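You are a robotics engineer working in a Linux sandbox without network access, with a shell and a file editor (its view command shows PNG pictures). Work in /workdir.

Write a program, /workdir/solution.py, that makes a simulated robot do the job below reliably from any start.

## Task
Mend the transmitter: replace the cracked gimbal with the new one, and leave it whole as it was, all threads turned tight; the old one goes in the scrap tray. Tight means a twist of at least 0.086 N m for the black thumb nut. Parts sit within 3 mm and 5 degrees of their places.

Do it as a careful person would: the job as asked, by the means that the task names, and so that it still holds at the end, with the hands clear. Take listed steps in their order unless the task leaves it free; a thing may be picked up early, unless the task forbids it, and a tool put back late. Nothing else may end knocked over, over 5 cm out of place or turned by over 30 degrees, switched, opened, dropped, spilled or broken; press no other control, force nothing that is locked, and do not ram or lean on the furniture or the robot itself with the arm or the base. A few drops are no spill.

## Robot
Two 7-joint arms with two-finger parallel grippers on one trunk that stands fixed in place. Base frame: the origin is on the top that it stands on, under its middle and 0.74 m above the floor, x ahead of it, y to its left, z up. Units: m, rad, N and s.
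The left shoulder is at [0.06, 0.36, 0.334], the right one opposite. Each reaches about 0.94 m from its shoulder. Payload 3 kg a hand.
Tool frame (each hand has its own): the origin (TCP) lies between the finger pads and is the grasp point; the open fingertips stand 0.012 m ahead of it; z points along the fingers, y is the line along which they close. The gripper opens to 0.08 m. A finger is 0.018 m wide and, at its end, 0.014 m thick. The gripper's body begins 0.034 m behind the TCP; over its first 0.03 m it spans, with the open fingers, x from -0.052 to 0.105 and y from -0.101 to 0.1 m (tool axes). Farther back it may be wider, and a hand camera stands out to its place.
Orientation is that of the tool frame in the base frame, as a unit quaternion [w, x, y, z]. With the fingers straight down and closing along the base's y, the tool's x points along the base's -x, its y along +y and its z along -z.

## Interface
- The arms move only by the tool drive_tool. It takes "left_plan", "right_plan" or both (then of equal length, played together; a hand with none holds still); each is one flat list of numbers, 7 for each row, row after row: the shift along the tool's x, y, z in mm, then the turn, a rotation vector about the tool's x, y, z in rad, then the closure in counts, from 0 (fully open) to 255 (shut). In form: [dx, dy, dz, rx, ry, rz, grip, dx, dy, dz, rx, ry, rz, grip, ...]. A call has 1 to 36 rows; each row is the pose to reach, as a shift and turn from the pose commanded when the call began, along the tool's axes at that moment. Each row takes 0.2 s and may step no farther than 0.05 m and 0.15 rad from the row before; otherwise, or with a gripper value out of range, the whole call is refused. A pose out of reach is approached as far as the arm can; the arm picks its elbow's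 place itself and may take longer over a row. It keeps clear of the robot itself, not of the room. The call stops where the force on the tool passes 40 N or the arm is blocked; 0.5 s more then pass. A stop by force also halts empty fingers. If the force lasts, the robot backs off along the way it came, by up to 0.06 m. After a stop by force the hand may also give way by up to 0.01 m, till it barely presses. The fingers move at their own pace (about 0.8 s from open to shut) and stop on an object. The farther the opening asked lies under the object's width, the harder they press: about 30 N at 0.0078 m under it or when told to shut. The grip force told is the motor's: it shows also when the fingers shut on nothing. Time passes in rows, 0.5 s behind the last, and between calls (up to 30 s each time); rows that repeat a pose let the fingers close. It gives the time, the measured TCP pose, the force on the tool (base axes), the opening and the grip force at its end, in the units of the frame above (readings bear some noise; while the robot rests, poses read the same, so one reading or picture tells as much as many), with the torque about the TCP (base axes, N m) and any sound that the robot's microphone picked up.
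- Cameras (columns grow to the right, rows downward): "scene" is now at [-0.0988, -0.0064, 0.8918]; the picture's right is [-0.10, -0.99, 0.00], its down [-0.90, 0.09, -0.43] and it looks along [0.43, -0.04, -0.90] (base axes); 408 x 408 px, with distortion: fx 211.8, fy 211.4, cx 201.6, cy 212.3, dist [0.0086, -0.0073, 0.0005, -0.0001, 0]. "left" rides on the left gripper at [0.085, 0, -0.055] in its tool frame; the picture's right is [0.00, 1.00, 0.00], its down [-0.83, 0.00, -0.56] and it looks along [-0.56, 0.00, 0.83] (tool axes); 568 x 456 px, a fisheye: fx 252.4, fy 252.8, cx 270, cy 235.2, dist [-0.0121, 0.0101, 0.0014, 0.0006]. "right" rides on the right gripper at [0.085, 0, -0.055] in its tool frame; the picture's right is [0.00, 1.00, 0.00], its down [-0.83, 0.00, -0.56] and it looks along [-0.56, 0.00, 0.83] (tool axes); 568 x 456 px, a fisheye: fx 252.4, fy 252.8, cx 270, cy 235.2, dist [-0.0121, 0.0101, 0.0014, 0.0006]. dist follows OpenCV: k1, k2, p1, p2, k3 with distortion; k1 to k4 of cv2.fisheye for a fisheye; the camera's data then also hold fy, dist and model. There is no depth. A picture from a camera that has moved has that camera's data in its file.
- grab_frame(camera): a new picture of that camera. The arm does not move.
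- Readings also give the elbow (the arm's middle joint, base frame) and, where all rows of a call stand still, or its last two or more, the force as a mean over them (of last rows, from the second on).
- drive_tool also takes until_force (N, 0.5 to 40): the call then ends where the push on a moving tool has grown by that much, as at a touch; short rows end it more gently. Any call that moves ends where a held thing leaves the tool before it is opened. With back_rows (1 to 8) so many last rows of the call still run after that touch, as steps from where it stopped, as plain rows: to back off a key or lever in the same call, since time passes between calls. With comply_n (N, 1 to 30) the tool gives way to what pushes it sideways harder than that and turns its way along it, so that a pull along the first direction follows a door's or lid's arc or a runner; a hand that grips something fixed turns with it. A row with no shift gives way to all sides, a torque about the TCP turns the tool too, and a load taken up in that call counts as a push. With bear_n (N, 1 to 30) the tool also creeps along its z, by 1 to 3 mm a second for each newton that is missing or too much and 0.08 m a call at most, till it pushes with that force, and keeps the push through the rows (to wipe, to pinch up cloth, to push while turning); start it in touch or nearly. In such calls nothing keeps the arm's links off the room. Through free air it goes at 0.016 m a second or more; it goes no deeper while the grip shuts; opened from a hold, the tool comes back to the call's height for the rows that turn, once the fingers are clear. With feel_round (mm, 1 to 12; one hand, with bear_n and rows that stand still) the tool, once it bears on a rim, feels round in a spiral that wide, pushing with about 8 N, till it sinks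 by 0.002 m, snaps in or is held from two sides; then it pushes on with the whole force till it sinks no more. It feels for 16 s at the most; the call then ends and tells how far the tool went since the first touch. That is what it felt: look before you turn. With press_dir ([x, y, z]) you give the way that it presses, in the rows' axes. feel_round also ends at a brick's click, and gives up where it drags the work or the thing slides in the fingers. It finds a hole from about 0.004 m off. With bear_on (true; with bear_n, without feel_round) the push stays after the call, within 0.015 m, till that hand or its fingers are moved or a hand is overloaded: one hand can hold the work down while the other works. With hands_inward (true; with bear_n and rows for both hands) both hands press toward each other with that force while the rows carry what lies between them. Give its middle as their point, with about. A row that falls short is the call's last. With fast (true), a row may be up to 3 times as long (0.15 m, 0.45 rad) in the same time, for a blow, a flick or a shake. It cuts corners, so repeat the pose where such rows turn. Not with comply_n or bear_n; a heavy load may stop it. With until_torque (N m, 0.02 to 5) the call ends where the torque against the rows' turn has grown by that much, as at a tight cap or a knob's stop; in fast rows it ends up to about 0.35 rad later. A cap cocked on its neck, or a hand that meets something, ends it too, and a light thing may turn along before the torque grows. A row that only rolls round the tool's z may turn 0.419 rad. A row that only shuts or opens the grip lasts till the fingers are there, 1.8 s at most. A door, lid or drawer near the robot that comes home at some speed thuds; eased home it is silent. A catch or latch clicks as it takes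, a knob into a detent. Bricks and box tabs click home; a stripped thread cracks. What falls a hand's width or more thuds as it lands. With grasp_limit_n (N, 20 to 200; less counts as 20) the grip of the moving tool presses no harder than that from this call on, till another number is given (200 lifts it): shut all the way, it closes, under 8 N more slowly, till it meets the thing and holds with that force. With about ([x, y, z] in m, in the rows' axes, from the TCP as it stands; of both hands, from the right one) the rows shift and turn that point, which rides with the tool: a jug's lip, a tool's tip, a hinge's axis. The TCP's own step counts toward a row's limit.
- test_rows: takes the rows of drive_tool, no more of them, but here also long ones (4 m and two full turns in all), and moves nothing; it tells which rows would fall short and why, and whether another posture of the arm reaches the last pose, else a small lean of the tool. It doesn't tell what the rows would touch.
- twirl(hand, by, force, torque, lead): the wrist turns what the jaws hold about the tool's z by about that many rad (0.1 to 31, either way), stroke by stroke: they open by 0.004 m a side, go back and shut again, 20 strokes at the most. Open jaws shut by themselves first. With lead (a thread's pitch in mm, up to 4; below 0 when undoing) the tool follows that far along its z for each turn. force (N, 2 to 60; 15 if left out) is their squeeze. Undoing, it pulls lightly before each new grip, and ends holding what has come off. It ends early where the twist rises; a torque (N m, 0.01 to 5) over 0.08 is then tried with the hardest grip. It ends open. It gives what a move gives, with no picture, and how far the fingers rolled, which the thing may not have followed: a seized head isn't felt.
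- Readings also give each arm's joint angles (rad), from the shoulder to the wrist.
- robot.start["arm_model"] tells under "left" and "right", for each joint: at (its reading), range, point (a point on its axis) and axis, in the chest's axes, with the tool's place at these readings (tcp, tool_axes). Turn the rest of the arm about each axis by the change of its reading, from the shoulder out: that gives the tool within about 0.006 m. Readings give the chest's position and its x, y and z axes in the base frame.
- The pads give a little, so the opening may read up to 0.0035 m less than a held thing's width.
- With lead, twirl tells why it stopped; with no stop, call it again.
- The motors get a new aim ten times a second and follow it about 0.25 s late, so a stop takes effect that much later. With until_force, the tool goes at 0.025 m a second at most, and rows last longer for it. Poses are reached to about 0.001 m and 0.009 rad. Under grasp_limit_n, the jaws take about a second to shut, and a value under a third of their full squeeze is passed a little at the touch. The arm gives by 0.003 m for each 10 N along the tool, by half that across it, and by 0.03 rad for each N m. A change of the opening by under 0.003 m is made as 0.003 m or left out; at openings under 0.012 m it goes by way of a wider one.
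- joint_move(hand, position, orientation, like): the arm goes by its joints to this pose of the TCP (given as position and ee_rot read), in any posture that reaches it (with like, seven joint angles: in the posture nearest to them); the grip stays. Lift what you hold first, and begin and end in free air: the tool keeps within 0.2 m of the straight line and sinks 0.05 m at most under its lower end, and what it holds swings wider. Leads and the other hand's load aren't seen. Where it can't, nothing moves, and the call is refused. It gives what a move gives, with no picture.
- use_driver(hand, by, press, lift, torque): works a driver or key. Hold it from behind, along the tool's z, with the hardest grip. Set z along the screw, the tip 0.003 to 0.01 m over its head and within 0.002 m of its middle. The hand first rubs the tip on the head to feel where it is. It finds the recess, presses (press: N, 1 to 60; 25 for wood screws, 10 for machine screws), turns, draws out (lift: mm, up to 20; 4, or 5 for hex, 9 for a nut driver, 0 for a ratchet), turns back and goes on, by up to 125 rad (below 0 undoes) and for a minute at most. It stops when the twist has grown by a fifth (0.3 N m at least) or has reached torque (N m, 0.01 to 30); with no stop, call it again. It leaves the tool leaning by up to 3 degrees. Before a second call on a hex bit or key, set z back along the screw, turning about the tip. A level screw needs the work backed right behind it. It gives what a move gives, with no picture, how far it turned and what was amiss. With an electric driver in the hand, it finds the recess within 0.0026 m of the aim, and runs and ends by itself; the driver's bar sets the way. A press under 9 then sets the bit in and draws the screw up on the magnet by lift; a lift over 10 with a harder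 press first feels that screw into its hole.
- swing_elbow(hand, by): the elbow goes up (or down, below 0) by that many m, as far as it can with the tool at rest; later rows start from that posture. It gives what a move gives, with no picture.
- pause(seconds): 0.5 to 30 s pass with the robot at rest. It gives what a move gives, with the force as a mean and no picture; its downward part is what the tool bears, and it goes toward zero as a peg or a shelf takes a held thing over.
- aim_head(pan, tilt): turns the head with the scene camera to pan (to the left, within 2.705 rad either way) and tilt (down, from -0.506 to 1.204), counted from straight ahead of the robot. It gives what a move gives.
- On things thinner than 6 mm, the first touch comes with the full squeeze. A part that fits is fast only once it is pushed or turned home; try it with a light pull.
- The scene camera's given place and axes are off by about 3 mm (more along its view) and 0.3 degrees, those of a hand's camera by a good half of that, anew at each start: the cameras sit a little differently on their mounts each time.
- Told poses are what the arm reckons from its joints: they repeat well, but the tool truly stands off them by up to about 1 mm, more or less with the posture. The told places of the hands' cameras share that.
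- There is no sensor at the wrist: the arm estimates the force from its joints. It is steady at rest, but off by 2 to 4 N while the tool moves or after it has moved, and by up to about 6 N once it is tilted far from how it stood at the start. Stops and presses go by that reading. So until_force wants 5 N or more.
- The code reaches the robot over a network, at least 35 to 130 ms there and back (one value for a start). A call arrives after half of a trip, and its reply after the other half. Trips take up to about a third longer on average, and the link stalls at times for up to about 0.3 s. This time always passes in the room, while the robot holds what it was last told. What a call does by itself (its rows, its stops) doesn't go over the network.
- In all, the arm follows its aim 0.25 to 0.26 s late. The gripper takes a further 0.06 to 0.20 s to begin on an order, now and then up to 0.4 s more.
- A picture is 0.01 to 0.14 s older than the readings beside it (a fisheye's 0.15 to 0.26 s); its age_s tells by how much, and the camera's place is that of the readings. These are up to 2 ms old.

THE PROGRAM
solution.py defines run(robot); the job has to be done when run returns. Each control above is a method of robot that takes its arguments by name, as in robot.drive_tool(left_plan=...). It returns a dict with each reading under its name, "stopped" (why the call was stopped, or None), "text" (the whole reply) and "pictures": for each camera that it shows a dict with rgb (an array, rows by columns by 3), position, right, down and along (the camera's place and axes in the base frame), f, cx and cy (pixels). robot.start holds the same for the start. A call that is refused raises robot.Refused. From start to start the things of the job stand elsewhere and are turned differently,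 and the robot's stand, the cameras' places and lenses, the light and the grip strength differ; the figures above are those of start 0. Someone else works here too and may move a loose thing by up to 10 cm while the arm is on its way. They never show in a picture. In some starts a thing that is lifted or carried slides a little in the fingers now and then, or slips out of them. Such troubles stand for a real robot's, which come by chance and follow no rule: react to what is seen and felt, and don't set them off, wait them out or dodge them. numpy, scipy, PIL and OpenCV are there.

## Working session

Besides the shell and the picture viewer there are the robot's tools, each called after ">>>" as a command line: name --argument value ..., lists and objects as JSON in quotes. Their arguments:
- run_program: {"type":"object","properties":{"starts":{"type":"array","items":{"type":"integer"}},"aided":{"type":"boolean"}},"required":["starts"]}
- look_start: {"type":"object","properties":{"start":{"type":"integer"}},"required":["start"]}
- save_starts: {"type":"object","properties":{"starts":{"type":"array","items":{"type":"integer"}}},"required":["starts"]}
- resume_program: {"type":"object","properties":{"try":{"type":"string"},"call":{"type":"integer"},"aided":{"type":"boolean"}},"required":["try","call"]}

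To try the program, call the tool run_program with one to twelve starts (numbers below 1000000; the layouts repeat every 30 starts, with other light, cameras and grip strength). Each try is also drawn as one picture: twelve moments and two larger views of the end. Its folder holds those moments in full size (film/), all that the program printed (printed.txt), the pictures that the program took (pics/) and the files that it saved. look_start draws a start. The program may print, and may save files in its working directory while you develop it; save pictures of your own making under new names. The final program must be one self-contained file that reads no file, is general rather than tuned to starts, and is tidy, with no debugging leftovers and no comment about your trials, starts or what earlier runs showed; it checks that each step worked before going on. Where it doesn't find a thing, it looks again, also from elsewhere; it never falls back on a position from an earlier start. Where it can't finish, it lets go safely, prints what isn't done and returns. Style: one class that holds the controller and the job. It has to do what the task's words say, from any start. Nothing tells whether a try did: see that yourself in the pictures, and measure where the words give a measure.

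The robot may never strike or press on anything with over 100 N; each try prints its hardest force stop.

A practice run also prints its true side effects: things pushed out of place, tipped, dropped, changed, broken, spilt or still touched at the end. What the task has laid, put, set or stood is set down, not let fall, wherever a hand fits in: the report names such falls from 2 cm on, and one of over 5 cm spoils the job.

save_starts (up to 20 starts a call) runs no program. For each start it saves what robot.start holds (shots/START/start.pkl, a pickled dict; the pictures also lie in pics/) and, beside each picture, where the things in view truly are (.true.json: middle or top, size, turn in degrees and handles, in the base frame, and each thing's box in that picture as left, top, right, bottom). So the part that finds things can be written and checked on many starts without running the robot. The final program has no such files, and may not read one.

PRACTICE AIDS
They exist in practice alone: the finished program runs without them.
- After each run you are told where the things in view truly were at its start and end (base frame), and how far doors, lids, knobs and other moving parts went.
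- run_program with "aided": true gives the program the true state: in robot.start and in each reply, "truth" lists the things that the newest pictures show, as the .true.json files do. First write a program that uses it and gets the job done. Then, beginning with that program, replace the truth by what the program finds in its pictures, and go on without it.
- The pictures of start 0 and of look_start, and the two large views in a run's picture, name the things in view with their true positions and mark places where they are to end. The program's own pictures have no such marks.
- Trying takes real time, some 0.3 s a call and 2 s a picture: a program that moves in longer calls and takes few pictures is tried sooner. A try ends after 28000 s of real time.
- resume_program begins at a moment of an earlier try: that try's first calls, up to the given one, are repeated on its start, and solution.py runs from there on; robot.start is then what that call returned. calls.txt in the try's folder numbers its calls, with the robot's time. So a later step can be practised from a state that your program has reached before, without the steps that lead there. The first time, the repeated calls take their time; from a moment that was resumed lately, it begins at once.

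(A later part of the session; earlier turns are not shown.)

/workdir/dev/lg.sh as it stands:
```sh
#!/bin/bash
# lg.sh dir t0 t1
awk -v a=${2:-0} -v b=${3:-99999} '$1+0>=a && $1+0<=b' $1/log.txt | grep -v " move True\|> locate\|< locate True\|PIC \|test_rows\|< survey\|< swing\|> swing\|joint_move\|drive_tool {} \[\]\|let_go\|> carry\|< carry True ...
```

>>> run_program --starts '[29,58,43,66,65,37,49,30,32,31,39,40]' --aided true

```text
start 29: the program ran to its end; ended at 752 s after 472 calls; force stops 0; side effects: none; picture: runs/019_start29/film.png
truly, at the start (base frame, m): new gimbal middle [0.207, -0.073, 0.042], turned -6.0 degrees; right gimbal middle [0.278, 0.134, 0.048], turned -90.0 degrees; gimbal clamp middle [0.278, 0.18, 0.053], turned -90.0 degrees; white face shell middle [0.27, 0.18, 0.05], turned -90.0 degrees; black thumb nut middle [0.226, 0.246, 0.058], turned -90.0 degrees; black thumb nut middle [0.226, 0.114, 0.058], turned -90.0 degrees; cracked gimbal middle [0.278, 0.226, 0.048], turned -90.0 degrees; scrap tray top [0.336, -0.06, 0.014], turned 90.0 degrees; transmitter leaflet middle [0.578, 0.11, 0.133], turned -84.0 degrees; scrap tray middle [0.336, -0.06, 0.024], turned -90.0 degrees; orange fuse middle [0.397, 0.595, 0.02], turned -90.0 degrees; blue pack lid middle [0.327, 0.585, 0.017], turned -90.0 degrees; green repair board middle [0.315, 0.18, 0.01], turned -90.0 degrees; transmitter lower shell middle [0.284, 0.18, 0.036], turned -90.0 degrees; battery pack leaflet middle [0.554, 0.77, 0.133], turned -90.0 degrees; gold thumb nut middle [0.392, 0.708, 0.006], turned -90.0 degrees
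truly, at the end (base frame, m): new gimbal middle [0.278, 0.227, 0.048], turned -90.0 degrees; right gimbal middle [0.277, 0.135, 0.048], turned -90.0 degrees; gimbal clamp middle [0.278, 0.181, 0.053], turned -90.0 degrees; white face shell middle [0.27, 0.182, 0.05], turned -90.0 degrees; black thumb nut middle [0.226, 0.247, 0.058], turned 75.0 degrees; black thumb nut middle [0.225, 0.115, 0.058], turned 84.0 degrees; cracked gimbal middle [0.336, -0.061, 0.046], turned -90.0 degrees; scrap tray top [0.336, -0.06, 0.014], turned 90.0 degrees; orange fuse middle [0.397, 0.595, 0.02], turned -90.0 degrees; blue pack lid middle [0.327, 0.585, 0.017], turned -90.0 degrees; battery pack leaflet middle [0.554, 0.77, 0.133], turned -90.0 degrees; gold thumb nut middle [0.392, 0.708, 0.006], turned -90.0 degrees; gold thumb nut middle [0.342, 0.708, 0.006], turned -90.0 degrees; orange t-shirt middle [0.183, -0.572, 0.04], its own corners (two of the hem, then the upper outer ends) [[0.193, -0.455, 0.002], [0.202, -0.583, 0.002], [0.079, -0.471, 0.002], [0.254, -0.499, 0.001]], the middle of its top edge [0.159, -0.706, 0.005], 13% lying open; grey cell spacer middle [0.24, 0.585, 0.01], turned -90.0 degrees; copper bus plate middle [0.36, 0.777, 0.006], turned -90.0 degrees
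The transmitter is mended and the cracked gimbal is in the scrap tray.
t 752.1 pics 72 calls 472

start 58: the program ran to its end; ended at 790 s after 495 calls; force stops 0; side effects: none; picture: runs/019_start58/film.png
truly, at the start (base frame, m): new gimbal middle [0.224, -0.034, 0.042], turned -127.0 degrees; right gimbal middle [0.278, 0.134, 0.048], turned -90.0 degrees; gimbal clamp middle [0.278, 0.18, 0.053], turned -90.0 degrees; white face shell middle [0.27, 0.18, 0.05], turned -90.0 degrees; black thumb nut middle [0.226, 0.246, 0.058], turned -90.0 degrees; black thumb nut middle [0.226, 0.114, 0.058], turned -90.0 degrees; cracked gimbal middle [0.278, 0.226, 0.048], turned -90.0 degrees; scrap tray top [0.336, -0.06, 0.014], turned 90.0 degrees; transmitter leaflet middle [0.584, 0.072, 0.133], turned -94.0 degrees; orange fuse middle [0.397, 0.595, 0.02], turned -90.0 degrees; blue pack lid middle [0.327, 0.585, 0.017], turned -90.0 degrees; scrap tray middle [0.336, -0.06, 0.024], turned -90.0 degrees; battery pack leaflet middle [0.554, 0.77, 0.133], turned -90.0 degrees; gold thumb nut middle [0.392, 0.708, 0.006], turned -90.0 degrees; grey cell spacer middle [0.24, 0.585, 0.01], turned -90.0 degrees; gold thumb nut middle [0.342, 0.708, 0.006], turned -90.0 degrees
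truly, at the end (base frame, m): new gimbal middle [0.277, 0.225, 0.048], turned -90.0 degrees; right gimbal middle [0.277, 0.134, 0.048], turned -90.0 degrees; gimbal clamp middle [0.276, 0.18, 0.053], turned -90.0 degrees; white face shell middle [0.268, 0.179, 0.05], turned -90.0 degrees; black thumb nut middle [0.225, 0.245, 0.058], turned 77.0 degrees; black thumb nut middle [0.225, 0.113, 0.058], turned 84.0 degrees; cracked gimbal middle [0.336, -0.061, 0.046], turned -90.0 degrees; scrap tray top [0.336, -0.06, 0.014], turned 90.0 degrees; orange fuse middle [0.397, 0.595, 0.02], turned -90.0 degrees; blue pack lid middle [0.327, 0.585, 0.017], turned -90.0 degrees; battery pack leaflet middle [0.554, 0.77, 0.133], turned -90.0 degrees; gold thumb nut middle [0.392, 0.708, 0.006], turned -90.0 degrees; gold thumb nut middle [0.342, 0.708, 0.006], turned -90.0 degrees; orange t-shirt middle [0.183, -0.572, 0.04], its own corners (two of the hem, then the upper outer ends) [[0.193, -0.455, 0.002], [0.202, -0.583, 0.002], [0.079, -0.471, 0.002], [0.254, -0.499, 0.001]], the middle of its top edge [0.159, -0.706, 0.005], 13% lying open; grey cell spacer middle [0.24, 0.585, 0.01], turned -90.0 degrees; copper bus plate middle [0.36, 0.777, 0.006], turned -90.0 degrees
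The transmitter is mended and the cracked gimbal is in the scrap tray.
t 789.9 pics 71 calls 495

start 43: the program ran to its end; ended at 762 s after 471 calls; force stops 0; side effects: none; picture: runs/019_start43/film.png
truly, at the start (base frame, m): new gimbal middle [0.155, -0.038, 0.042], turned -102.0 degrees; right gimbal middle [0.228, 0.084, 0.048], turned -90.0 degrees; white face shell middle [0.22, 0.13, 0.05], turned -90.0 degrees; cracked gimbal middle [0.228, 0.176, 0.048], turned -90.0 degrees; scrap tray top [0.286, -0.11, 0.014], turned 90.0 degrees; transmitter leaflet middle [0.527, 0.067, 0.133], turned -83.0 degrees; orange fuse middle [0.347, 0.545, 0.02], turned -90.0 degrees; battery pack leaflet middle [0.504, 0.72, 0.133], turned -90.0 degrees; blue pack lid middle [0.277, 0.535, 0.017], turned -90.0 degrees; gold thumb nut middle [0.342, 0.658, 0.006], turned -90.0 degrees; gold thumb nut middle [0.292, 0.658, 0.006], turned -90.0 degrees; copper bus plate middle [0.31, 0.727, 0.006], turned -90.0 degrees
truly, at the end (base frame, m): new gimbal middle [0.228, 0.175, 0.048], turned -90.0 degrees; right gimbal middle [0.228, 0.084, 0.048], turned -90.0 degrees; white face shell middle [0.219, 0.13, 0.05], turned -90.0 degrees; cracked gimbal middle [0.287, -0.111, 0.046], turned -89.0 degrees; scrap tray top [0.286, -0.11, 0.014], turned 90.0 degrees; battery pack leaflet middle [0.504, 0.72, 0.133], turned -90.0 degrees; orange fuse middle [0.347, 0.545, 0.02], turned -90.0 degrees; blue pack lid middle [0.277, 0.535, 0.017], turned -90.0 degrees; gold thumb nut middle [0.342, 0.658, 0.006], turned -90.0 degrees; gold thumb nut middle [0.292, 0.658, 0.006], turned -90.0 degrees; copper bus plate middle [0.31, 0.727,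 0.006], turned -90.0 degrees; orange t-shirt middle [0.133, -0.622, 0.04], its own corners (two of the hem, then the upper outer ends) [[0.143, -0.505, 0.002], [0.152, -0.633, 0.002], [0.029, -0.521, 0.002], [0.204, -0.549, 0.001]], the middle of its top edge [0.109, -0.756, 0.005], 13% lying open
The transmitter is mended and the cracked gimbal is in the scrap tray.
t 761.6 pics 73 calls 471

start 66: the program ran to its end; ended at 809 s after 457 calls; force stops 0; side effects: none; picture: runs/019_start66/film.png
truly, at the start (base frame, m): new gimbal middle [0.182, 0.179, 0.042], turned 128.0 degrees; right gimbal middle [0.228, -0.016, 0.048], turned -90.0 degrees; gimbal clamp middle [0.228, 0.03, 0.053], turned -90.0 degrees; white face shell middle [0.22, 0.03, 0.05], turned -90.0 degrees; black thumb nut middle [0.176, 0.096, 0.058], turned -90.0 degrees; black thumb nut middle [0.176, -0.036, 0.058], turned -90.0 degrees; cracked gimbal middle [0.228, 0.076, 0.048], turned -90.0 degrees; scrap tray top [0.286, -0.21, 0.014], turned 90.0 degrees; transmitter leaflet middle [0.533, 0.085, 0.133], turned -94.0 degrees; orange fuse middle [0.347, 0.445, 0.02], turned -90.0 degrees; blue pack lid middle [0.277, 0.435, 0.017], turned -90.0 degrees; battery pack leaflet middle [0.504, 0.62, 0.133], turned -90.0 degrees; scrap tray middle [0.286, -0.21, 0.024], turned -90.0 degrees; gold thumb nut middle [0.342, 0.558, 0.006], turned -90.0 degrees; grey cell spacer middle [0.19, 0.435, 0.01], turned -90.0 degrees; gold thumb nut middle [0.292, 0.558, 0.006], turned -90.0 degrees
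truly, at the end (base frame, m): new gimbal middle [0.228, 0.076, 0.048], turned -90.0 degrees; right gimbal middle [0.228, -0.016, 0.048], turned -89.0 degrees; gimbal clamp middle [0.227, 0.029, 0.053], turned -90.0 degrees; white face shell middle [0.22, 0.029, 0.049], turned -89.0 degrees; black thumb nut middle [0.175, 0.095, 0.058], turned 80.0 degrees; black thumb nut middle [0.176, -0.037, 0.058], turned 81.0 degrees; cracked gimbal middle [0.287, -0.21, 0.046], turned -90.0 degrees; scrap tray top [0.286, -0.21, 0.014], turned 90.0 degrees; battery pack leaflet middle [0.504, 0.62, 0.133], turned -90.0 degrees; orange fuse middle [0.347, 0.445, 0.02], turned -90.0 degrees; gold thumb nut middle [0.342, 0.558, 0.006], turned -90.0 degrees; gold thumb nut middle [0.292, 0.558, 0.006], turned -90.0 degrees; copper bus plate middle [0.31, 0.627, 0.006], turned -90.0 degrees; blue pack lid middle [0.277, 0.435, 0.017], turned -90.0 degrees; copper bus plate middle [0.31, 0.703, 0.006], turned -90.0 degrees; cell holder middle [0.21, 0.62, 0.055], turned -90.0 degrees
The transmitter is mended and the cracked gimbal is in the scrap tray.
t 809.2 pics 78 calls 457

start 65: the program ran to its end; ended at 746 s after 413 calls; force stops 0; side effects: none; picture: runs/019_start65/film.png
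truly, at the start (base frame, m): new gimbal middle [0.175, -0.222, 0.038], turned 20.0 degrees; right gimbal middle [0.278, -0.066, 0.048], turned -90.0 degrees; gimbal clamp middle [0.278, -0.02, 0.053], turned -90.0 degrees; white face shell middle [0.27, -0.02, 0.05], turned -90.0 degrees; black thumb nut middle [0.226, 0.046, 0.058], turned -90.0 degrees; black thumb nut middle [0.226, -0.086, 0.058], turned -90.0 degrees; cracked gimbal middle [0.278, 0.026, 0.048], turned -90.0 degrees; scrap tray top [0.336, -0.26, 0.014], turned 90.0 degrees; transmitter leaflet middle [0.576, -0.052, 0.133], turned -95.0 degrees; green repair board middle [0.315, -0.02, 0.01], turned -90.0 degrees; transmitter lower shell middle [0.284, -0.02, 0.036], turned -90.0 degrees; scrap tray middle [0.336, -0.26, 0.024], turned -90.0 degrees; orange fuse middle [0.397, 0.395, 0.02], turned -90.0 degrees
truly, at the end (base frame, m): new gimbal middle [0.277, 0.025, 0.048], turned -90.0 degrees; right gimbal middle [0.277, -0.067, 0.048], turned -90.0 degrees; gimbal clamp middle [0.277, -0.021, 0.053], turned -90.0 degrees; white face shell middle [0.269, -0.02, 0.05], turned -90.0 degrees; black thumb nut middle [0.226, 0.046, 0.058], turned 82.0 degrees; black thumb nut middle [0.225, -0.086, 0.058], turned 84.0 degrees; cracked gimbal middle [0.336, -0.259, 0.046], turned -90.0 degrees; scrap tray top [0.336, -0.26, 0.014], turned 90.0 degrees; battery pack leaflet middle [0.553, 0.57, 0.133], turned -90.0 degrees; gold thumb nut middle [0.392, 0.508, 0.006], turned -90.0 degrees; copper bus plate middle [0.36, 0.577, 0.006], turned -90.0 degrees; gold thumb nut middle [0.342, 0.508, 0.006], turned -90.0 degrees; orange fuse middle [0.397, 0.395, 0.02], turned -90.0 degrees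; cell holder middle [0.26, 0.57, 0.055], turned -90.0 degrees; copper bus plate middle [0.36, 0.653, 0.006], turned -90.0 degrees; blue pack lid middle [0.327, 0.385, 0.017], turned -90.0 degrees
The transmitter is mended and the cracked gimbal is in the scrap tray.
t 745.5 pics 74 calls 413

start 37: the program ran to its end; ended at 726 s after 390 calls; force stops 0; side effects: none; picture: runs/019_start37/film.png
truly, at the start (base frame, m): new gimbal middle [0.179, -0.198, 0.039], turned 170.0 degrees; right gimbal middle [0.278, -0.066, 0.048], turned -90.0 degrees; white face shell middle [0.27, -0.02, 0.05], turned -90.0 degrees; black thumb nut middle [0.226, 0.046, 0.058], turned -90.0 degrees; black thumb nut middle [0.226, -0.086, 0.058], turned -90.0 degrees; cracked gimbal middle [0.278, 0.026, 0.048], turned -90.0 degrees; scrap tray top [0.336, -0.26, 0.014], turned 90.0 degrees; transmitter leaflet middle [0.591, 0.017, 0.133], turned -85.0 degrees; scrap tray middle [0.336, -0.26, 0.024], turned -90.0 degrees
truly, at the end (base frame, m): new gimbal middle [0.277, 0.025, 0.048], turned -90.0 degrees; right gimbal middle [0.276, -0.067, 0.048], turned -90.0 degrees; gimbal clamp middle [0.276, -0.021, 0.053], turned -90.0 degrees; white face shell middle [0.269, -0.021, 0.05], turned -90.0 degrees; black thumb nut middle [0.225, 0.045, 0.058], turned 78.0 degrees; black thumb nut middle [0.225, -0.087, 0.058], turned 82.0 degrees; cracked gimbal middle [0.336, -0.26, 0.046], turned -90.0 degrees; scrap tray top [0.336, -0.26, 0.014], turned 90.0 degrees; battery pack leaflet middle [0.554, 0.57, 0.133], turned -90.0 degrees; gold thumb nut middle [0.392, 0.508, 0.006], turned -90.0 degrees; copper bus plate middle [0.36, 0.577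, 0.006], turned -90.0 degrees; gold thumb nut middle [0.342, 0.508, 0.006], turned -90.0 degrees; orange fuse middle [0.397, 0.395, 0.02], turned -90.0 degrees; cell holder middle [0.26, 0.57, 0.055], turned -90.0 degrees; copper bus plate middle [0.36, 0.653, 0.006], turned -90.0 degrees; blue pack lid middle [0.327, 0.385, 0.017], turned -90.0 degrees
The transmitter is mended and the cracked gimbal is in the scrap tray.
t 726.2 pics 72 calls 390

start 49: the program ran to its end; ended at 785 s after 455 calls; force stops 0; side effects: none; picture: runs/019_start49/film.png
truly, at the start (base frame, m): new gimbal middle [0.151, -0.191, 0.042], turned -54.0 degrees; right gimbal middle [0.228, -0.016, 0.048], turned -90.0 degrees; white face shell middle [0.22, 0.03, 0.05], turned -90.0 degrees; black thumb nut middle [0.176, 0.096, 0.058], turned -90.0 degrees; black thumb nut middle [0.176, -0.036, 0.058], turned -90.0 degrees; cracked gimbal middle [0.228, 0.076, 0.048], turned -90.0 degrees; scrap tray top [0.286, -0.21, 0.014], turned 90.0 degrees; transmitter leaflet middle [0.548, 0.034, 0.133], turned -95.0 degrees; scrap tray middle [0.286, -0.21, 0.024], turned -90.0 degrees; orange fuse middle [0.347, 0.445, 0.02], turned -90.0 degrees
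truly, at the end (base frame, m): new gimbal middle [0.227, 0.075, 0.048], turned -90.0 degrees; right gimbal middle [0.227, -0.017, 0.048], turned -90.0 degrees; gimbal clamp middle [0.226, 0.029, 0.053], turned -90.0 degrees; white face shell middle [0.219, 0.029, 0.05], turned -90.0 degrees; black thumb nut middle [0.175, 0.095, 0.058], turned 84.0 degrees; black thumb nut middle [0.175, -0.037, 0.058], turned 84.0 degrees; cracked gimbal middle [0.286, -0.209, 0.046], turned -90.0 degrees; scrap tray top [0.286, -0.21, 0.014], turned 90.0 degrees; battery pack leaflet middle [0.504, 0.62, 0.133], turned -90.0 degrees; orange fuse middle [0.347, 0.445, 0.02], turned -90.0 degrees; gold thumb nut middle [0.342, 0.558, 0.006], turned -90.0 degrees; gold thumb nut middle [0.292, 0.558, 0.006], turned -90.0 degrees; copper bus plate middle [0.31, 0.627, 0.006], turned -90.0 degrees; blue pack lid middle [0.277, 0.435, 0.017], turned -90.0 degrees; copper bus plate middle [0.31, 0.703, 0.006], turned -90.0 degrees; cell holder middle [0.21, 0.62, 0.055], turned -90.0 degrees
The transmitter is mended and the cracked gimbal is in the scrap tray.
t 785.3 pics 78 calls 455

start 30: the program ran to its end; ended at 787 s after 419 calls; force stops 0; side effects: none; picture: runs/019_start30/film.png
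truly, at the start (base frame, m): new gimbal middle [0.178, -0.128, 0.042], turned -90.0 degrees; right gimbal middle [0.228, -0.016, 0.048], turned -90.0 degrees; gimbal clamp middle [0.228, 0.03, 0.053], turned -90.0 degrees; white face shell middle [0.22, 0.03, 0.05], turned -90.0 degrees; black thumb nut middle [0.176, 0.096, 0.058], turned -90.0 degrees; black thumb nut middle [0.176, -0.036, 0.058], turned -90.0 degrees; cracked gimbal middle [0.228, 0.076, 0.048], turned -90.0 degrees; scrap tray top [0.286, -0.21, 0.014], turned 90.0 degrees; transmitter leaflet middle [0.516, -0.066, 0.133], turned -92.0 degrees; scrap tray middle [0.286, -0.21, 0.024], turned -90.0 degrees
truly, at the end (base frame, m): new gimbal middle [0.228, 0.075, 0.048], turned -90.0 degrees; right gimbal middle [0.229, -0.017, 0.048], turned -90.0 degrees; gimbal clamp middle [0.228, 0.028, 0.053], turned -89.0 degrees; white face shell middle [0.22, 0.029, 0.05], turned -90.0 degrees; black thumb nut middle [0.176, 0.095, 0.058], turned 78.0 degrees; black thumb nut middle [0.176, -0.037, 0.058], turned 85.0 degrees; cracked gimbal middle [0.286, -0.209, 0.046], turned -90.0 degrees; scrap tray top [0.286, -0.21, 0.014], turned 90.0 degrees; battery pack leaflet middle [0.504, 0.62, 0.133], turned -90.0 degrees; orange fuse middle [0.347, 0.445, 0.02], turned -90.0 degrees; gold thumb nut middle [0.342, 0.558, 0.006], turned -90.0 degrees; gold thumb nut middle [0.292, 0.558, 0.006], turned -90.0 degrees; copper bus plate middle [0.31, 0.627, 0.006], turned -90.0 degrees; blue pack lid middle [0.277, 0.435, 0.017], turned -90.0 degrees; copper bus plate middle [0.31, 0.703, 0.006], turned -90.0 degrees; cell holder middle [0.21, 0.62, 0.055], turned -90.0 degrees
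The transmitter is mended and the cracked gimbal is in the scrap tray.
t 786.5 pics 72 calls 419

start 32: the program ran to its end; ended at 701 s after 391 calls; force stops 0; side effects: none; picture: runs/019_start32/film.png
truly, at the start (base frame, m): new gimbal middle [0.219, -0.17, 0.042], turned 117.0 degrees; right gimbal middle [0.278, 0.034, 0.048], turned -90.0 degrees; gimbal clamp middle [0.278, 0.08, 0.053], turned -90.0 degrees; white face shell middle [0.27, 0.08, 0.05], turned -90.0 degrees; black thumb nut middle [0.226, 0.146, 0.058], turned -90.0 degrees; black thumb nut middle [0.226, 0.014, 0.058], turned -90.0 degrees; cracked gimbal middle [0.278, 0.126, 0.048], turned -90.0 degrees; scrap tray top [0.336, -0.16, 0.014], turned 90.0 degrees; transmitter leaflet middle [0.586, 0.018, 0.133], turned -95.0 degrees; scrap tray middle [0.336, -0.16, 0.024], turned -90.0 degrees; orange fuse middle [0.397, 0.495, 0.02], turned -90.0 degrees; green repair board middle [0.315, 0.08, 0.01], turned -90.0 degrees; blue pack lid middle [0.327, 0.485, 0.017], turned -90.0 degrees; transmitter lower shell middle [0.284, 0.08, 0.036], turned -90.0 degrees
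truly, at the end (base frame, m): new gimbal middle [0.277, 0.125, 0.048], turned -90.0 degrees; right gimbal middle [0.277, 0.034, 0.048], turned -90.0 degrees; gimbal clamp middle [0.276, 0.079, 0.053], turned -90.0 degrees; white face shell middle [0.269, 0.079, 0.05], turned -90.0 degrees; black thumb nut middle [0.225, 0.145, 0.058], turned 83.0 degrees; black thumb nut middle [0.225, 0.013, 0.058], turned 82.0 degrees; cracked gimbal middle [0.337, -0.161, 0.046], turned -90.0 degrees; scrap tray top [0.336, -0.16, 0.014], turned 90.0 degrees; battery pack leaflet middle [0.554, 0.67, 0.133], turned -90.0 degrees; orange fuse middle [0.397, 0.495, 0.02], turned -90.0 degrees; gold thumb nut middle [0.392, 0.608, 0.006], turned -90.0 degrees; blue pack lid middle [0.327, 0.485, 0.017], turned -90.0 degrees; gold thumb nut middle [0.342, 0.608, 0.006], turned -90.0 degrees; copper bus plate middle [0.36, 0.677, 0.006], turned -90.0 degrees; cell holder middle [0.26, 0.67, 0.055], turned -90.0 degrees; grey cell spacer middle [0.24, 0.485, 0.01], turned -90.0 degrees
The transmitter is mended and the cracked gimbal is in the scrap tray.
t 700.9 pics 72 calls 391

start 31: the program ran to its end; ended at 752 s after 421 calls; force stops 0; side effects: none; picture: runs/019_start31/film.png
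truly, at the start (base frame, m): new gimbal middle [0.155, -0.186, 0.042], turned -133.0 degrees; right gimbal middle [0.228, -0.016, 0.048], turned -90.0 degrees; gimbal clamp middle [0.228, 0.03, 0.053], turned -90.0 degrees; white face shell middle [0.22, 0.03, 0.05], turned -90.0 degrees; black thumb nut middle [0.176, 0.096, 0.058], turned -90.0 degrees; black thumb nut middle [0.176, -0.036, 0.058], turned -90.0 degrees; cracked gimbal middle [0.228, 0.076, 0.048], turned -90.0 degrees; scrap tray top [0.286, -0.21, 0.014], turned 90.0 degrees; transmitter leaflet middle [0.517, 0.033, 0.133], turned -87.0 degrees; green repair board middle [0.265, 0.03, 0.01], turned -90.0 degrees; scrap tray middle [0.286, -0.21, 0.024], turned -90.0 degrees; transmitter lower shell middle [0.234, 0.03, 0.036], turned -90.0 degrees; orange fuse middle [0.347, 0.445, 0.02], turned -90.0 degrees
truly, at the end (base frame, m): new gimbal middle [0.227, 0.075, 0.048], turned -90.0 degrees; right gimbal middle [0.227, -0.017, 0.048], turned -90.0 degrees; gimbal clamp middle [0.227, 0.029, 0.053], turned -91.0 degrees; white face shell middle [0.219, 0.03, 0.05], turned -90.0 degrees; black thumb nut middle [0.175, 0.096, 0.058], turned 83.0 degrees; black thumb nut middle [0.175, -0.036, 0.058], turned 85.0 degrees; cracked gimbal middle [0.286, -0.209, 0.046], turned -90.0 degrees; scrap tray top [0.286, -0.21, 0.014], turned 90.0 degrees; battery pack leaflet middle [0.504, 0.62, 0.133], turned -90.0 degrees; orange fuse middle [0.347, 0.445, 0.02], turned -90.0 degrees; gold thumb nut middle [0.342, 0.558, 0.006], turned -90.0 degrees; gold thumb nut middle [0.292, 0.558, 0.006], turned -90.0 degrees; copper bus plate middle [0.31, 0.627, 0.006], turned -90.0 degrees; blue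 pack lid middle [0.277, 0.435, 0.017], turned -90.0 degrees; copper bus plate middle [0.31, 0.703, 0.006], turned -90.0 degrees; cell holder middle [0.21, 0.62, 0.055], turned -90.0 degrees
The transmitter is mended and the cracked gimbal is in the scrap tray.
t 752.4 pics 72 calls 421

start 39: the program ran to its end; ended at 725 s after 405 calls; force stops 0; side effects: none; picture: runs/019_start39/film.png
truly, at the start (base frame, m): new gimbal middle [0.177, -0.184, 0.039], turned 127.0 degrees; right gimbal middle [0.278, -0.016, 0.048], turned -90.0 degrees; gimbal clamp middle [0.278, 0.03, 0.053], turned -90.0 degrees; white face shell middle [0.27, 0.03, 0.05], turned -90.0 degrees; black thumb nut middle [0.226, 0.096, 0.058], turned -90.0 degrees; black thumb nut middle [0.226, -0.036, 0.058], turned -90.0 degrees; cracked gimbal middle [0.278, 0.076, 0.048], turned -90.0 degrees; scrap tray top [0.336, -0.21, 0.014], turned 90.0 degrees; transmitter leaflet middle [0.566, 0.085, 0.133], turned -93.0 degrees; scrap tray middle [0.336, -0.21, 0.024], turned -90.0 degrees
truly, at the end (base frame, m): new gimbal middle [0.277, 0.075, 0.048], turned -90.0 degrees; right gimbal middle [0.277, -0.017, 0.048], turned -90.0 degrees; gimbal clamp middle [0.276, 0.029, 0.053], turned -90.0 degrees; white face shell middle [0.269, 0.029, 0.05], turned -90.0 degrees; black thumb nut middle [0.225, 0.095, 0.058], turned 84.0 degrees; black thumb nut middle [0.225, -0.037, 0.058], turned 19.0 degrees; cracked gimbal middle [0.337, -0.211, 0.046], turned -90.0 degrees; scrap tray top [0.336, -0.21, 0.014], turned 90.0 degrees; battery pack leaflet middle [0.553, 0.62, 0.133], turned -90.0 degrees; orange fuse middle [0.397, 0.445, 0.02], turned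 -90.0 degrees; gold thumb nut middle [0.392, 0.558, 0.006], turned -90.0 degrees; gold thumb nut middle [0.342, 0.558, 0.006], turned -90.0 degrees; copper bus plate middle [0.36, 0.627, 0.006], turned -90.0 degrees; blue pack lid middle [0.327, 0.435, 0.017], turned -90.0 degrees; cell holder middle [0.26, 0.62, 0.055], turned -90.0 degrees; copper bus plate middle [0.36, 0.703, 0.006], turned -90.0 degrees
The transmitter is mended and the cracked gimbal is in the scrap tray.
t 725.1 pics 76 calls 405

start 40: the program ran to its end; ended at 756 s after 408 calls; force stops 0; side effects: none; picture: runs/019_start40/film.png
truly, at the start (base frame, m): new gimbal middle [0.172, -0.07, 0.037], turned -83.0 degrees; right gimbal middle [0.278, 0.084, 0.048], turned -90.0 degrees; gimbal clamp middle [0.278, 0.13, 0.053], turned -90.0 degrees; white face shell middle [0.27, 0.13, 0.05], turned -90.0 degrees; black thumb nut middle [0.226, 0.196, 0.058], turned -90.0 degrees; black thumb nut middle [0.226, 0.064, 0.058], turned -90.0 degrees; cracked gimbal middle [0.278, 0.176, 0.048], turned -90.0 degrees; scrap tray top [0.336, -0.11, 0.014], turned 90.0 degrees; transmitter leaflet middle [0.599, 0.123, 0.133], turned -94.0 degrees; scrap tray middle [0.336, -0.11, 0.024], turned -90.0 degrees; orange fuse middle [0.397, 0.545, 0.02], turned -90.0 degrees; battery pack leaflet middle [0.553, 0.72, 0.133], turned -90.0 degrees; green repair board middle [0.315, 0.13, 0.01], turned -90.0 degrees; blue pack lid middle [0.327, 0.535, 0.017], turned -90.0 degrees; transmitter lower shell middle [0.284, 0.13, 0.036], turned -90.0 degrees; gold thumb nut middle [0.392, 0.658, 0.006], turned -90.0 degrees
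truly, at the end (base frame, m): new gimbal middle [0.277, 0.176, 0.048], turned -90.0 degrees; right gimbal middle [0.277, 0.085, 0.048], turned -90.0 degrees; gimbal clamp middle [0.276, 0.131, 0.053], turned -90.0 degrees; white face shell middle [0.269, 0.131, 0.05], turned -90.0 degrees; black thumb nut middle [0.225, 0.197, 0.058], turned 85.0 degrees; black thumb nut middle [0.225, 0.065, 0.058], turned 84.0 degrees; cracked gimbal middle [0.336, -0.11, 0.046], turned -90.0 degrees; scrap tray top [0.336, -0.11, 0.014], turned 90.0 degrees; orange fuse middle [0.397, 0.545, 0.02], turned -90.0 degrees; battery pack leaflet middle [0.553, 0.72, 0.133], turned -90.0 degrees; blue pack lid middle [0.327, 0.535, 0.017], turned -90.0 degrees; gold thumb nut middle [0.392, 0.658, 0.006], turned -90.0 degrees; gold thumb nut middle [0.342, 0.658, 0.006], turned -90.0 degrees; grey cell spacer middle [0.24, 0.535, 0.01], turned -90.0 degrees; copper bus plate middle [0.36, 0.727, 0.006], turned -90.0 degrees; orange t-shirt middle [0.183, -0.622, 0.04], its own corners (two of the hem, then the upper outer ends) [[0.193, -0.504, 0.002], [0.202, -0.633, 0.002], [0.08, -0.521, 0.002], [0.254, -0.549, 0.001]], the middle of its top edge [0.16, -0.756, 0.005], 13% lying open
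The transmitter is mended and the cracked gimbal is in the scrap tray.
t 755.5 pics 78 calls 408
```

```bash
cd /workdir; cat dev/ev.sh; dev/ev.sh 019 14 170; grep -h twirl runs/019_*/log.txt | cut -c1-150
```

```text
#!/bin/bash
for d in /workdir/runs/$1_start*; do echo "== ${d##*/}"; sed 's/  */ /g; s/\[ /[/g' $d/log.txt | grep "track.*False\|hold.*False\|feel_round\|< take False\|< lift False\|lies_at False\|insert False\|set_down False\|passed its\|out of reach\|REFUSED\|leaves\|left the\|slid\|thud\|Traceback\|stand_up" | grep -v "q 0.00 None\|track lower shell False q 0.0" | cut -c1-${3:-130} | head -${2:-6}; done
== 019_start29
== 019_start30
== 019_start31
== 019_start32
== 019_start37
== 019_start39
 470.7 track right thumb nut False q 0.04 [400.2 -115.3 10.5 0.3 -0. 0. ] ERR [2.2 -54.3 0.5] yaw 157.3 tilt 0
 472.7 < take False
 475.8 track right thumb nut False q 0.00 [400.2 -115.3 10.5 0.3 -0. 0. ] ERR [2.2 -54.3 0.5] yaw 157.3 tilt 0
== 019_start40
 441.4 drive_tool {} ['stopped in row 4 (right hand): the held thing left the tool; the commanded pose is now the measured one'] [286.2 327.1 57.9] gap 0.0 28.5 F [-0.7, 
 448.9 hold face shell False q 0.00 [8. 0. -32.5 0. 0. 0. ] [269.1 129.3 10.5 -0.2 0. 0. ] ERR [-24.9 -197.7 0. ] yaw 0.8 tilt 0
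 448.9 < insert False
 450.2 hold face shell False q 0.00 [8. 0. -32.5 0. 0. 0. ] [269.1 129.3 10.5 -0.2 0. 0. ] ERR [-24.9 -197.7 0. ] yaw 0.8 tilt 0
 451.5 hold face shell False q 0.00 [8. 0. -32.5 0. 0. 0. ] [269.1 129.3 10.5 -0.2 0. 0. ] ERR [-24.9 -197.7 0. ] yaw 0.8 tilt 0
 454.2 < give_up_hold False
 457.0 track face shell False q 0.46 [269.1 129.3 10.5 -0.2 0. 0. ] ERR [-24.9 -197.7 0. ] yaw 0.8 tilt 0
== 019_start43
 500.6 drive_tool {'bear_n': 6, 'feel_round': 4} ['the right tool went since the first touch: [0.0007, -0.0021, -0.0043]', 'stopped in row 8 (right hand): it sank and bea
== 019_start49
== 019_start58
== 019_start65
 339.2 track new gimbal False q 0.03 [180.6 -225.9 2.3 109.3 0.6 -15. ] ERR [57.4 -40.2 0.7] yaw 12.3 tilt 0
 340.6 < take False
 347.1 track new gimbal False q 0.02 [180.6 -225.9 2.3 109.3 0.6 -15. ] ERR [57.4 -40.2 0.7] yaw 12.3 tilt 0
== 019_start66
 561.4       twirl {'by': 12} ['fingers rolled: 1.78', 'strokes: 3', 'stopped: the twist at the wrist rose to the torque asked for'] [227.3 113.9  67.
 710.1       twirl {'by': 12} ['fingers rolled: 2.67', 'strokes: 4', 'stopped: the twist at the wrist rose to the torque asked for'] [226.5 247.1  66.
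 573.5       twirl {'by': 12} ['fingers rolled: 1.798', 'strokes: 3', 'stopped: the twist at the wrist rose to the torque asked for'] [176.2 -37.3  67
 704.7       twirl {'by': 12} ['fingers rolled: 8.238', 'strokes: 8', 'stopped: the twist at the wrist rose to the torque asked for'] [176.6  95.5  66
 586.3       twirl {'by': 12} ['fingers rolled: 1.745', 'strokes: 3', 'stopped: the twist at the wrist rose to the torque asked for'] [174.9 -36.5  67
 720.1       twirl {'by': 12} ['fingers rolled: 1.815', 'strokes: 3', 'stopped: the twist at the wrist rose to the torque asked for'] [174.8  95.2  67
 547.8       twirl {'by': 12} ['fingers rolled: 1.798', 'strokes: 3', 'stopped: the twist at the wrist rose to the torque asked for'] [225.   13.6  66
 667.5       twirl {'by': 12} ['fingers rolled: 1.78', 'strokes: 3', 'stopped: the twist at the wrist rose to the torque asked for'] [225.3 145.1  66.
 569.3       twirl {'by': 12} ['fingers rolled: 1.745', 'strokes: 3', 'stopped: the twist at the wrist rose to the torque asked for'] [225.  -86.7  68
 692.3       twirl {'by': 12} ['fingers rolled: 1.798', 'strokes: 3', 'stopped: the twist at the wrist rose to the torque asked for'] [225.3  44.9  67
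 571.7       twirl {'by': 12} ['fingers rolled: 2.164', 'strokes: 3', 'stopped: the twist at the wrist rose to the torque asked for'] [225.2 -37.4  68
 692.0       twirl {'by': 12} ['fingers rolled: 1.763', 'strokes: 3', 'stopped: the twist at the wrist rose to the torque asked for'] [225.2  95.3  67
 599.8       twirl {'by': 12} ['fingers rolled: 1.798', 'strokes: 3', 'stopped: the twist at the wrist rose to the torque asked for'] [225.3  63.8  67
 725.8       twirl {'by': 12} ['fingers rolled: 1.78', 'strokes: 3', 'stopped: the twist at the wrist rose to the torque asked for'] [225.4 196.3  66.
 576.9       twirl {'by': 12} ['fingers rolled: 1.798', 'strokes: 3', 'stopped: the twist at the wrist rose to the torque asked for'] [176.5  63.3  67
 722.7       twirl {'by': 12} ['fingers rolled: 1.92', 'strokes: 3', 'stopped: the twist at the wrist rose to the torque asked for'] [176.  195.4  66.
 619.9       twirl {'by': 12} ['fingers rolled: 1.798', 'strokes: 3', 'stopped: the twist at the wrist rose to the torque asked for'] [175.  -37.4  66
 752.7       twirl {'by': 12} ['fingers rolled: 1.798', 'strokes: 3', 'stopped: the twist at the wrist rose to the torque asked for'] [174.9  95.6  66
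 565.2       twirl {'by': 12} ['fingers rolled: 1.763', 'strokes: 3', 'stopped: the twist at the wrist rose to the torque asked for'] [225.5 112.5  65
 743.4       twirl {'by': 12} ['fingers rolled: 1.798', 'strokes: 4', 'stopped: the twist at the wrist rose to the torque asked for'] [225.6 244.5  66
 591.0       twirl {'by': 12} ['fingers rolled: 2.601', 'strokes: 3', 'stopped: the twist at the wrist rose to the torque asked for'] [226.  -86.2  68
 712.1       twirl {'by': 12} ['fingers rolled: 1.798', 'strokes: 3', 'stopped: the twist at the wrist rose to the torque asked for'] [226.   45.5  67
 639.7       twirl {'by': 12} ['fingers rolled: 1.815', 'strokes: 3', 'stopped: the twist at the wrist rose to the torque asked for'] [176.1 -37.   66
 782.1       twirl {'by': 12} ['fingers rolled: 2.251', 'strokes: 3', 'stopped: the twist at the wrist rose to the torque asked for'] [175.1  95.2  67
```

```bash
cd /workdir && dev/lg.sh 019_start30 578 790 210 | grep -v "drive_tool {} \[\]" | head -70
```

```text
awk: fatal: cannot open file `019_start30/log.txt' for reading: No such file or directory
```

```bash
cd /workdir && dev/lg.sh 019_start43 475 510 220 | head -50; grep -n "slid\|crack\|click\|thud" runs/019_*/log.txt | grep -v "cracked gimbal" | cut -c1-220 | head
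```

```text
awk: fatal: cannot open file `019_start43/log.txt' for reading: No such file or directory
```

```bash
cd /workdir && cat dev/lg.sh; dev/lg.sh runs/019_start30 578 790 210 | head -70
```

```text
#!/bin/bash
# lg.sh dir t0 t1
awk -v a=${2:-0} -v b=${3:-99999} '$1+0>=a && $1+0<=b' $1/log.txt | grep -v " move True\|> locate\|< locate True\|PIC \|test_rows\|< survey\|< swing\|> swing\|joint_move\|drive_tool {} \[\]\|let_go\|> carry\|< carry True\|> lower\|< lower True\|> lift\|< lift True\|> lies_at\|> free_spot\|> choose_grip\|changed by as much" | sed 's/  */ /g; s/\[ /[/g' | cut -c1-${4:-170}
 593.5 track right thumb nut True q 0.91 [176.3 -37.1 52.5 0.6 -0. -0. ] ERR [0.3 -0.1 0.5] yaw -174.4 tilt 0
 593.5 < lies_at True
 593.5 < screw_on None
 593.5 > screw_on left thumb nut
 593.5 > survey lower shell left thumb nut
 598.5 track face shell True q 0.97 [219.8 28.4 34.4 1. -0.1 -0.3] ERR [-0.3 -0.6 -0.1] yaw -0.0 tilt 0
 598.5 track left thumb nut True q 0.94 [348.7 -61.6 10.4 -0. 0. 0. ] ERR [-0.3 -0.6 0.4] yaw 157.0 tilt 0
 598.5 > fetch left thumb nut [174.8 93.6 52.4 1. 0. 0. ]
 598.5 > use_arm right
 598.5 < use_arm None
 598.5 < choose_grip [0. 0. 14.7 0. 0. 0. ]
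 598.5 > take left thumb nut [0. 0. 14.7 0. 0. 0. ]
 601.8 track left thumb nut True q 0.97 [349. -60.9 10.4 -0. -0. 0. ] ERR [-0. 0.1 0.4] yaw 157.0 tilt 0
 607.0 track left thumb nut True q 0.96 [349.1 -60.9 10.4 -0. -0. 0. ] ERR [0.1 0.1 0.4] yaw 157.0 tilt 0
 612.9 < take True
 612.9 < fetch True
 612.9 > stroke_at [174.8 93.6 52.4 1. 0. 0. ]
 612.9 cannot reach [174.8 93.6 67.1 -179.2 0. 0. ]
 612.9 cannot reach [174.8 93.6 67.1 -169.2 0. 0. ]
 612.9 cannot reach [174.8 93.6 67.1 -159.2 0. 0. ]
 612.9 cannot reach [174.8 93.6 67.1 -149.2 0. 0. ]
 612.9 cannot reach [174.8 93.6 67.1 -139.2 0. 0. ]
 612.9 cannot reach [174.8 93.6 67.1 -129.2 0. 0. ]
 612.9 cannot reach [174.8 93.6 67.1 -119.2 0. 0. ]
 612.9 cannot reach [174.8 93.6 67.1 -109.2 0. 0. ]
 612.9 cannot reach [174.8 93.6 67.1 -99.2 0. 0. ]
 612.9 cannot reach [174.8 93.6 67.1 -89.2 0. 0. ]
 612.9 cannot reach [174.8 93.6 67.1 -79.2 0. 0. ]
 612.9 cannot reach [174.8 93.6 67.1 -69.2 0. 0. ]
 612.9 cannot reach [174.8 93.6 67.1 -59.2 0. 0. ]
 612.9 < stroke_at (-4.2 130.8)
 612.9 > insert fn face shell
 619.1 hold left thumb nut True q 0.96 [0. -0. -14.2 -0. 0. 0.1] [175.2 93.1 76. 0.3 0.4 0.3] ERR [0.2 0. 1. ] yaw 157.3 tilt 1
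 619.1 track face shell True q 0.89 [220.1 28.8 34.3 0.9 -0.1 -0.2] ERR [0. -0.2 -0.2] yaw -0.1 tilt 0
 623.8 move False [175.1 94.1 67.5 0. -0. -0.1] off [-0.1 0.9 4.2 0.2 0.4 0.3] F [-1.0, 3.4, -0.3] gap 15.5 q [-0.9 -0.4 2.4 2.4 0.7 0.5 0.8] #390
 623.8 drive_tool {'bear_n': 6} [] [175. 95. 71.7] gap 0.0155 40.8 F [-1.5, 1.8, 5.6] q [-0.9 -0.4 2.4 2.4 0.7 0.5 0.8] #391
 627.1 hold left thumb nut True q 0.86 [0. -0. -14.3 -0. 0. 0.1] [175. 95.1 57.3 0.2 0.4 0.3] ERR [-0. 0. 0.3] yaw 157.2 tilt 0
 627.1 < insert True
 628.6 > spin left thumb nut -2070 (-4.2 130.8)
 704.7 < spin None
 704.7 twirl {'by': 12} ['fingers rolled: 8.238', 'strokes: 8', 'stopped: the twist at the wrist rose to the torque asked for'] [176.6 95.5 66.8] gap 0.0257 0.1 F [-2.3, -0.9, -0.6] q [-1.3 -0.4 2.7 2.5 0.4 0.4
 771.5 track left thumb nut True q 0.90 [176.1 95.7 52.3 0.9 0. -0. ] ERR [0.1 0.7 0.3] yaw -167.1 tilt 0
 771.5 < lies_at True
 771.5 < screw_on None
```

```bash
cd /workdir && dev/lg.sh runs/019_start43 475 510 220 | head -50
```

```text
 476.8 track right thumb nut True q 1.00 [348.6 -14.5 10.4 0. 0. 0. ] ERR [-0.4 0.5 0.4] yaw 158.0 tilt 0
 482.0 track right thumb nut True q 0.98 [349.1 -14.7 10.5 0. 0. 0. ] ERR [0.1 0.3 0.5] yaw 158.0 tilt 0
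 488.0 < take True
 488.0 < fetch True
 488.0 > stroke_at [175.4 63.9 52.7 0.8 0. 0. ]
 488.0 < stroke_at (-5.2 174.8)
 488.0 > insert fn face shell
 493.0 hold right thumb nut True q 1.00 [0. -0. -14.7 0. 0. 0.1] [175. 63.7 73.7 0.1 0. 0.1] ERR [0. 0.7 0.7] yaw 158.1 tilt 0
 493.0 track face shell True q 0.90 [219.1 130.8 34.5 0.8 0.1 0.2] ERR [-0.9 -0.2 0. ] yaw -0.2 tilt 0
 496.1 move False [175.9 64.3 74.2 -0. -0. -0.1] off [-0.5 -0. 2.2 -0.2 0. 0.1] F [-0.1, -0.3, 0.6] gap 15.4 q [1. 0.2 0.3 2.6 -0.2 0.3 1.5] #354
 497.4 move False [175.9 64.3 74.2 -0. -0. -0.1] off [-0.2 0.3 2.1 0.2 0. 0.1] F [-0.3, 0.4, 0.7] gap 15.4 q [0.9 0.2 0.3 2.6 -0.2 0.3 1.5] #355
 497.4 drive_tool {'bear_n': 6} [] [175.6 64.8 76.3] gap 0.0154 30.3 F [-0.6, -0.9, 5.8] q [1. 0.2 0.3 2.6 -0.2 0.3 1.5] #356
 500.6 hold right thumb nut True q 0.93 [0. -0. -14.8 0. 0. 0.1] [175.6 64.9 61.6 0.1 0. 0. ] ERR [-0.4 -0.1 0.6] yaw 158.1 tilt 0
 500.6 drive_tool {'bear_n': 6, 'feel_round': 4} ['the right tool went since the first touch: [0.0007, -0.0021, -0.0043]', 'stopped in row 8 (right hand): it sank and bears again, or is held from two sides; the commanded
 507.1 hold right thumb nut True q 0.89 [0. -0. -14.7 -0. 0.1 0.2] [176.5 63. 57.2 0.2 0.4 0.1] ERR [-0.4 -0.1 0.2] yaw 158.2 tilt 0
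 507.1 < insert True
 508.2 > spin right thumb nut -2070 (-5.2 174.8)
```

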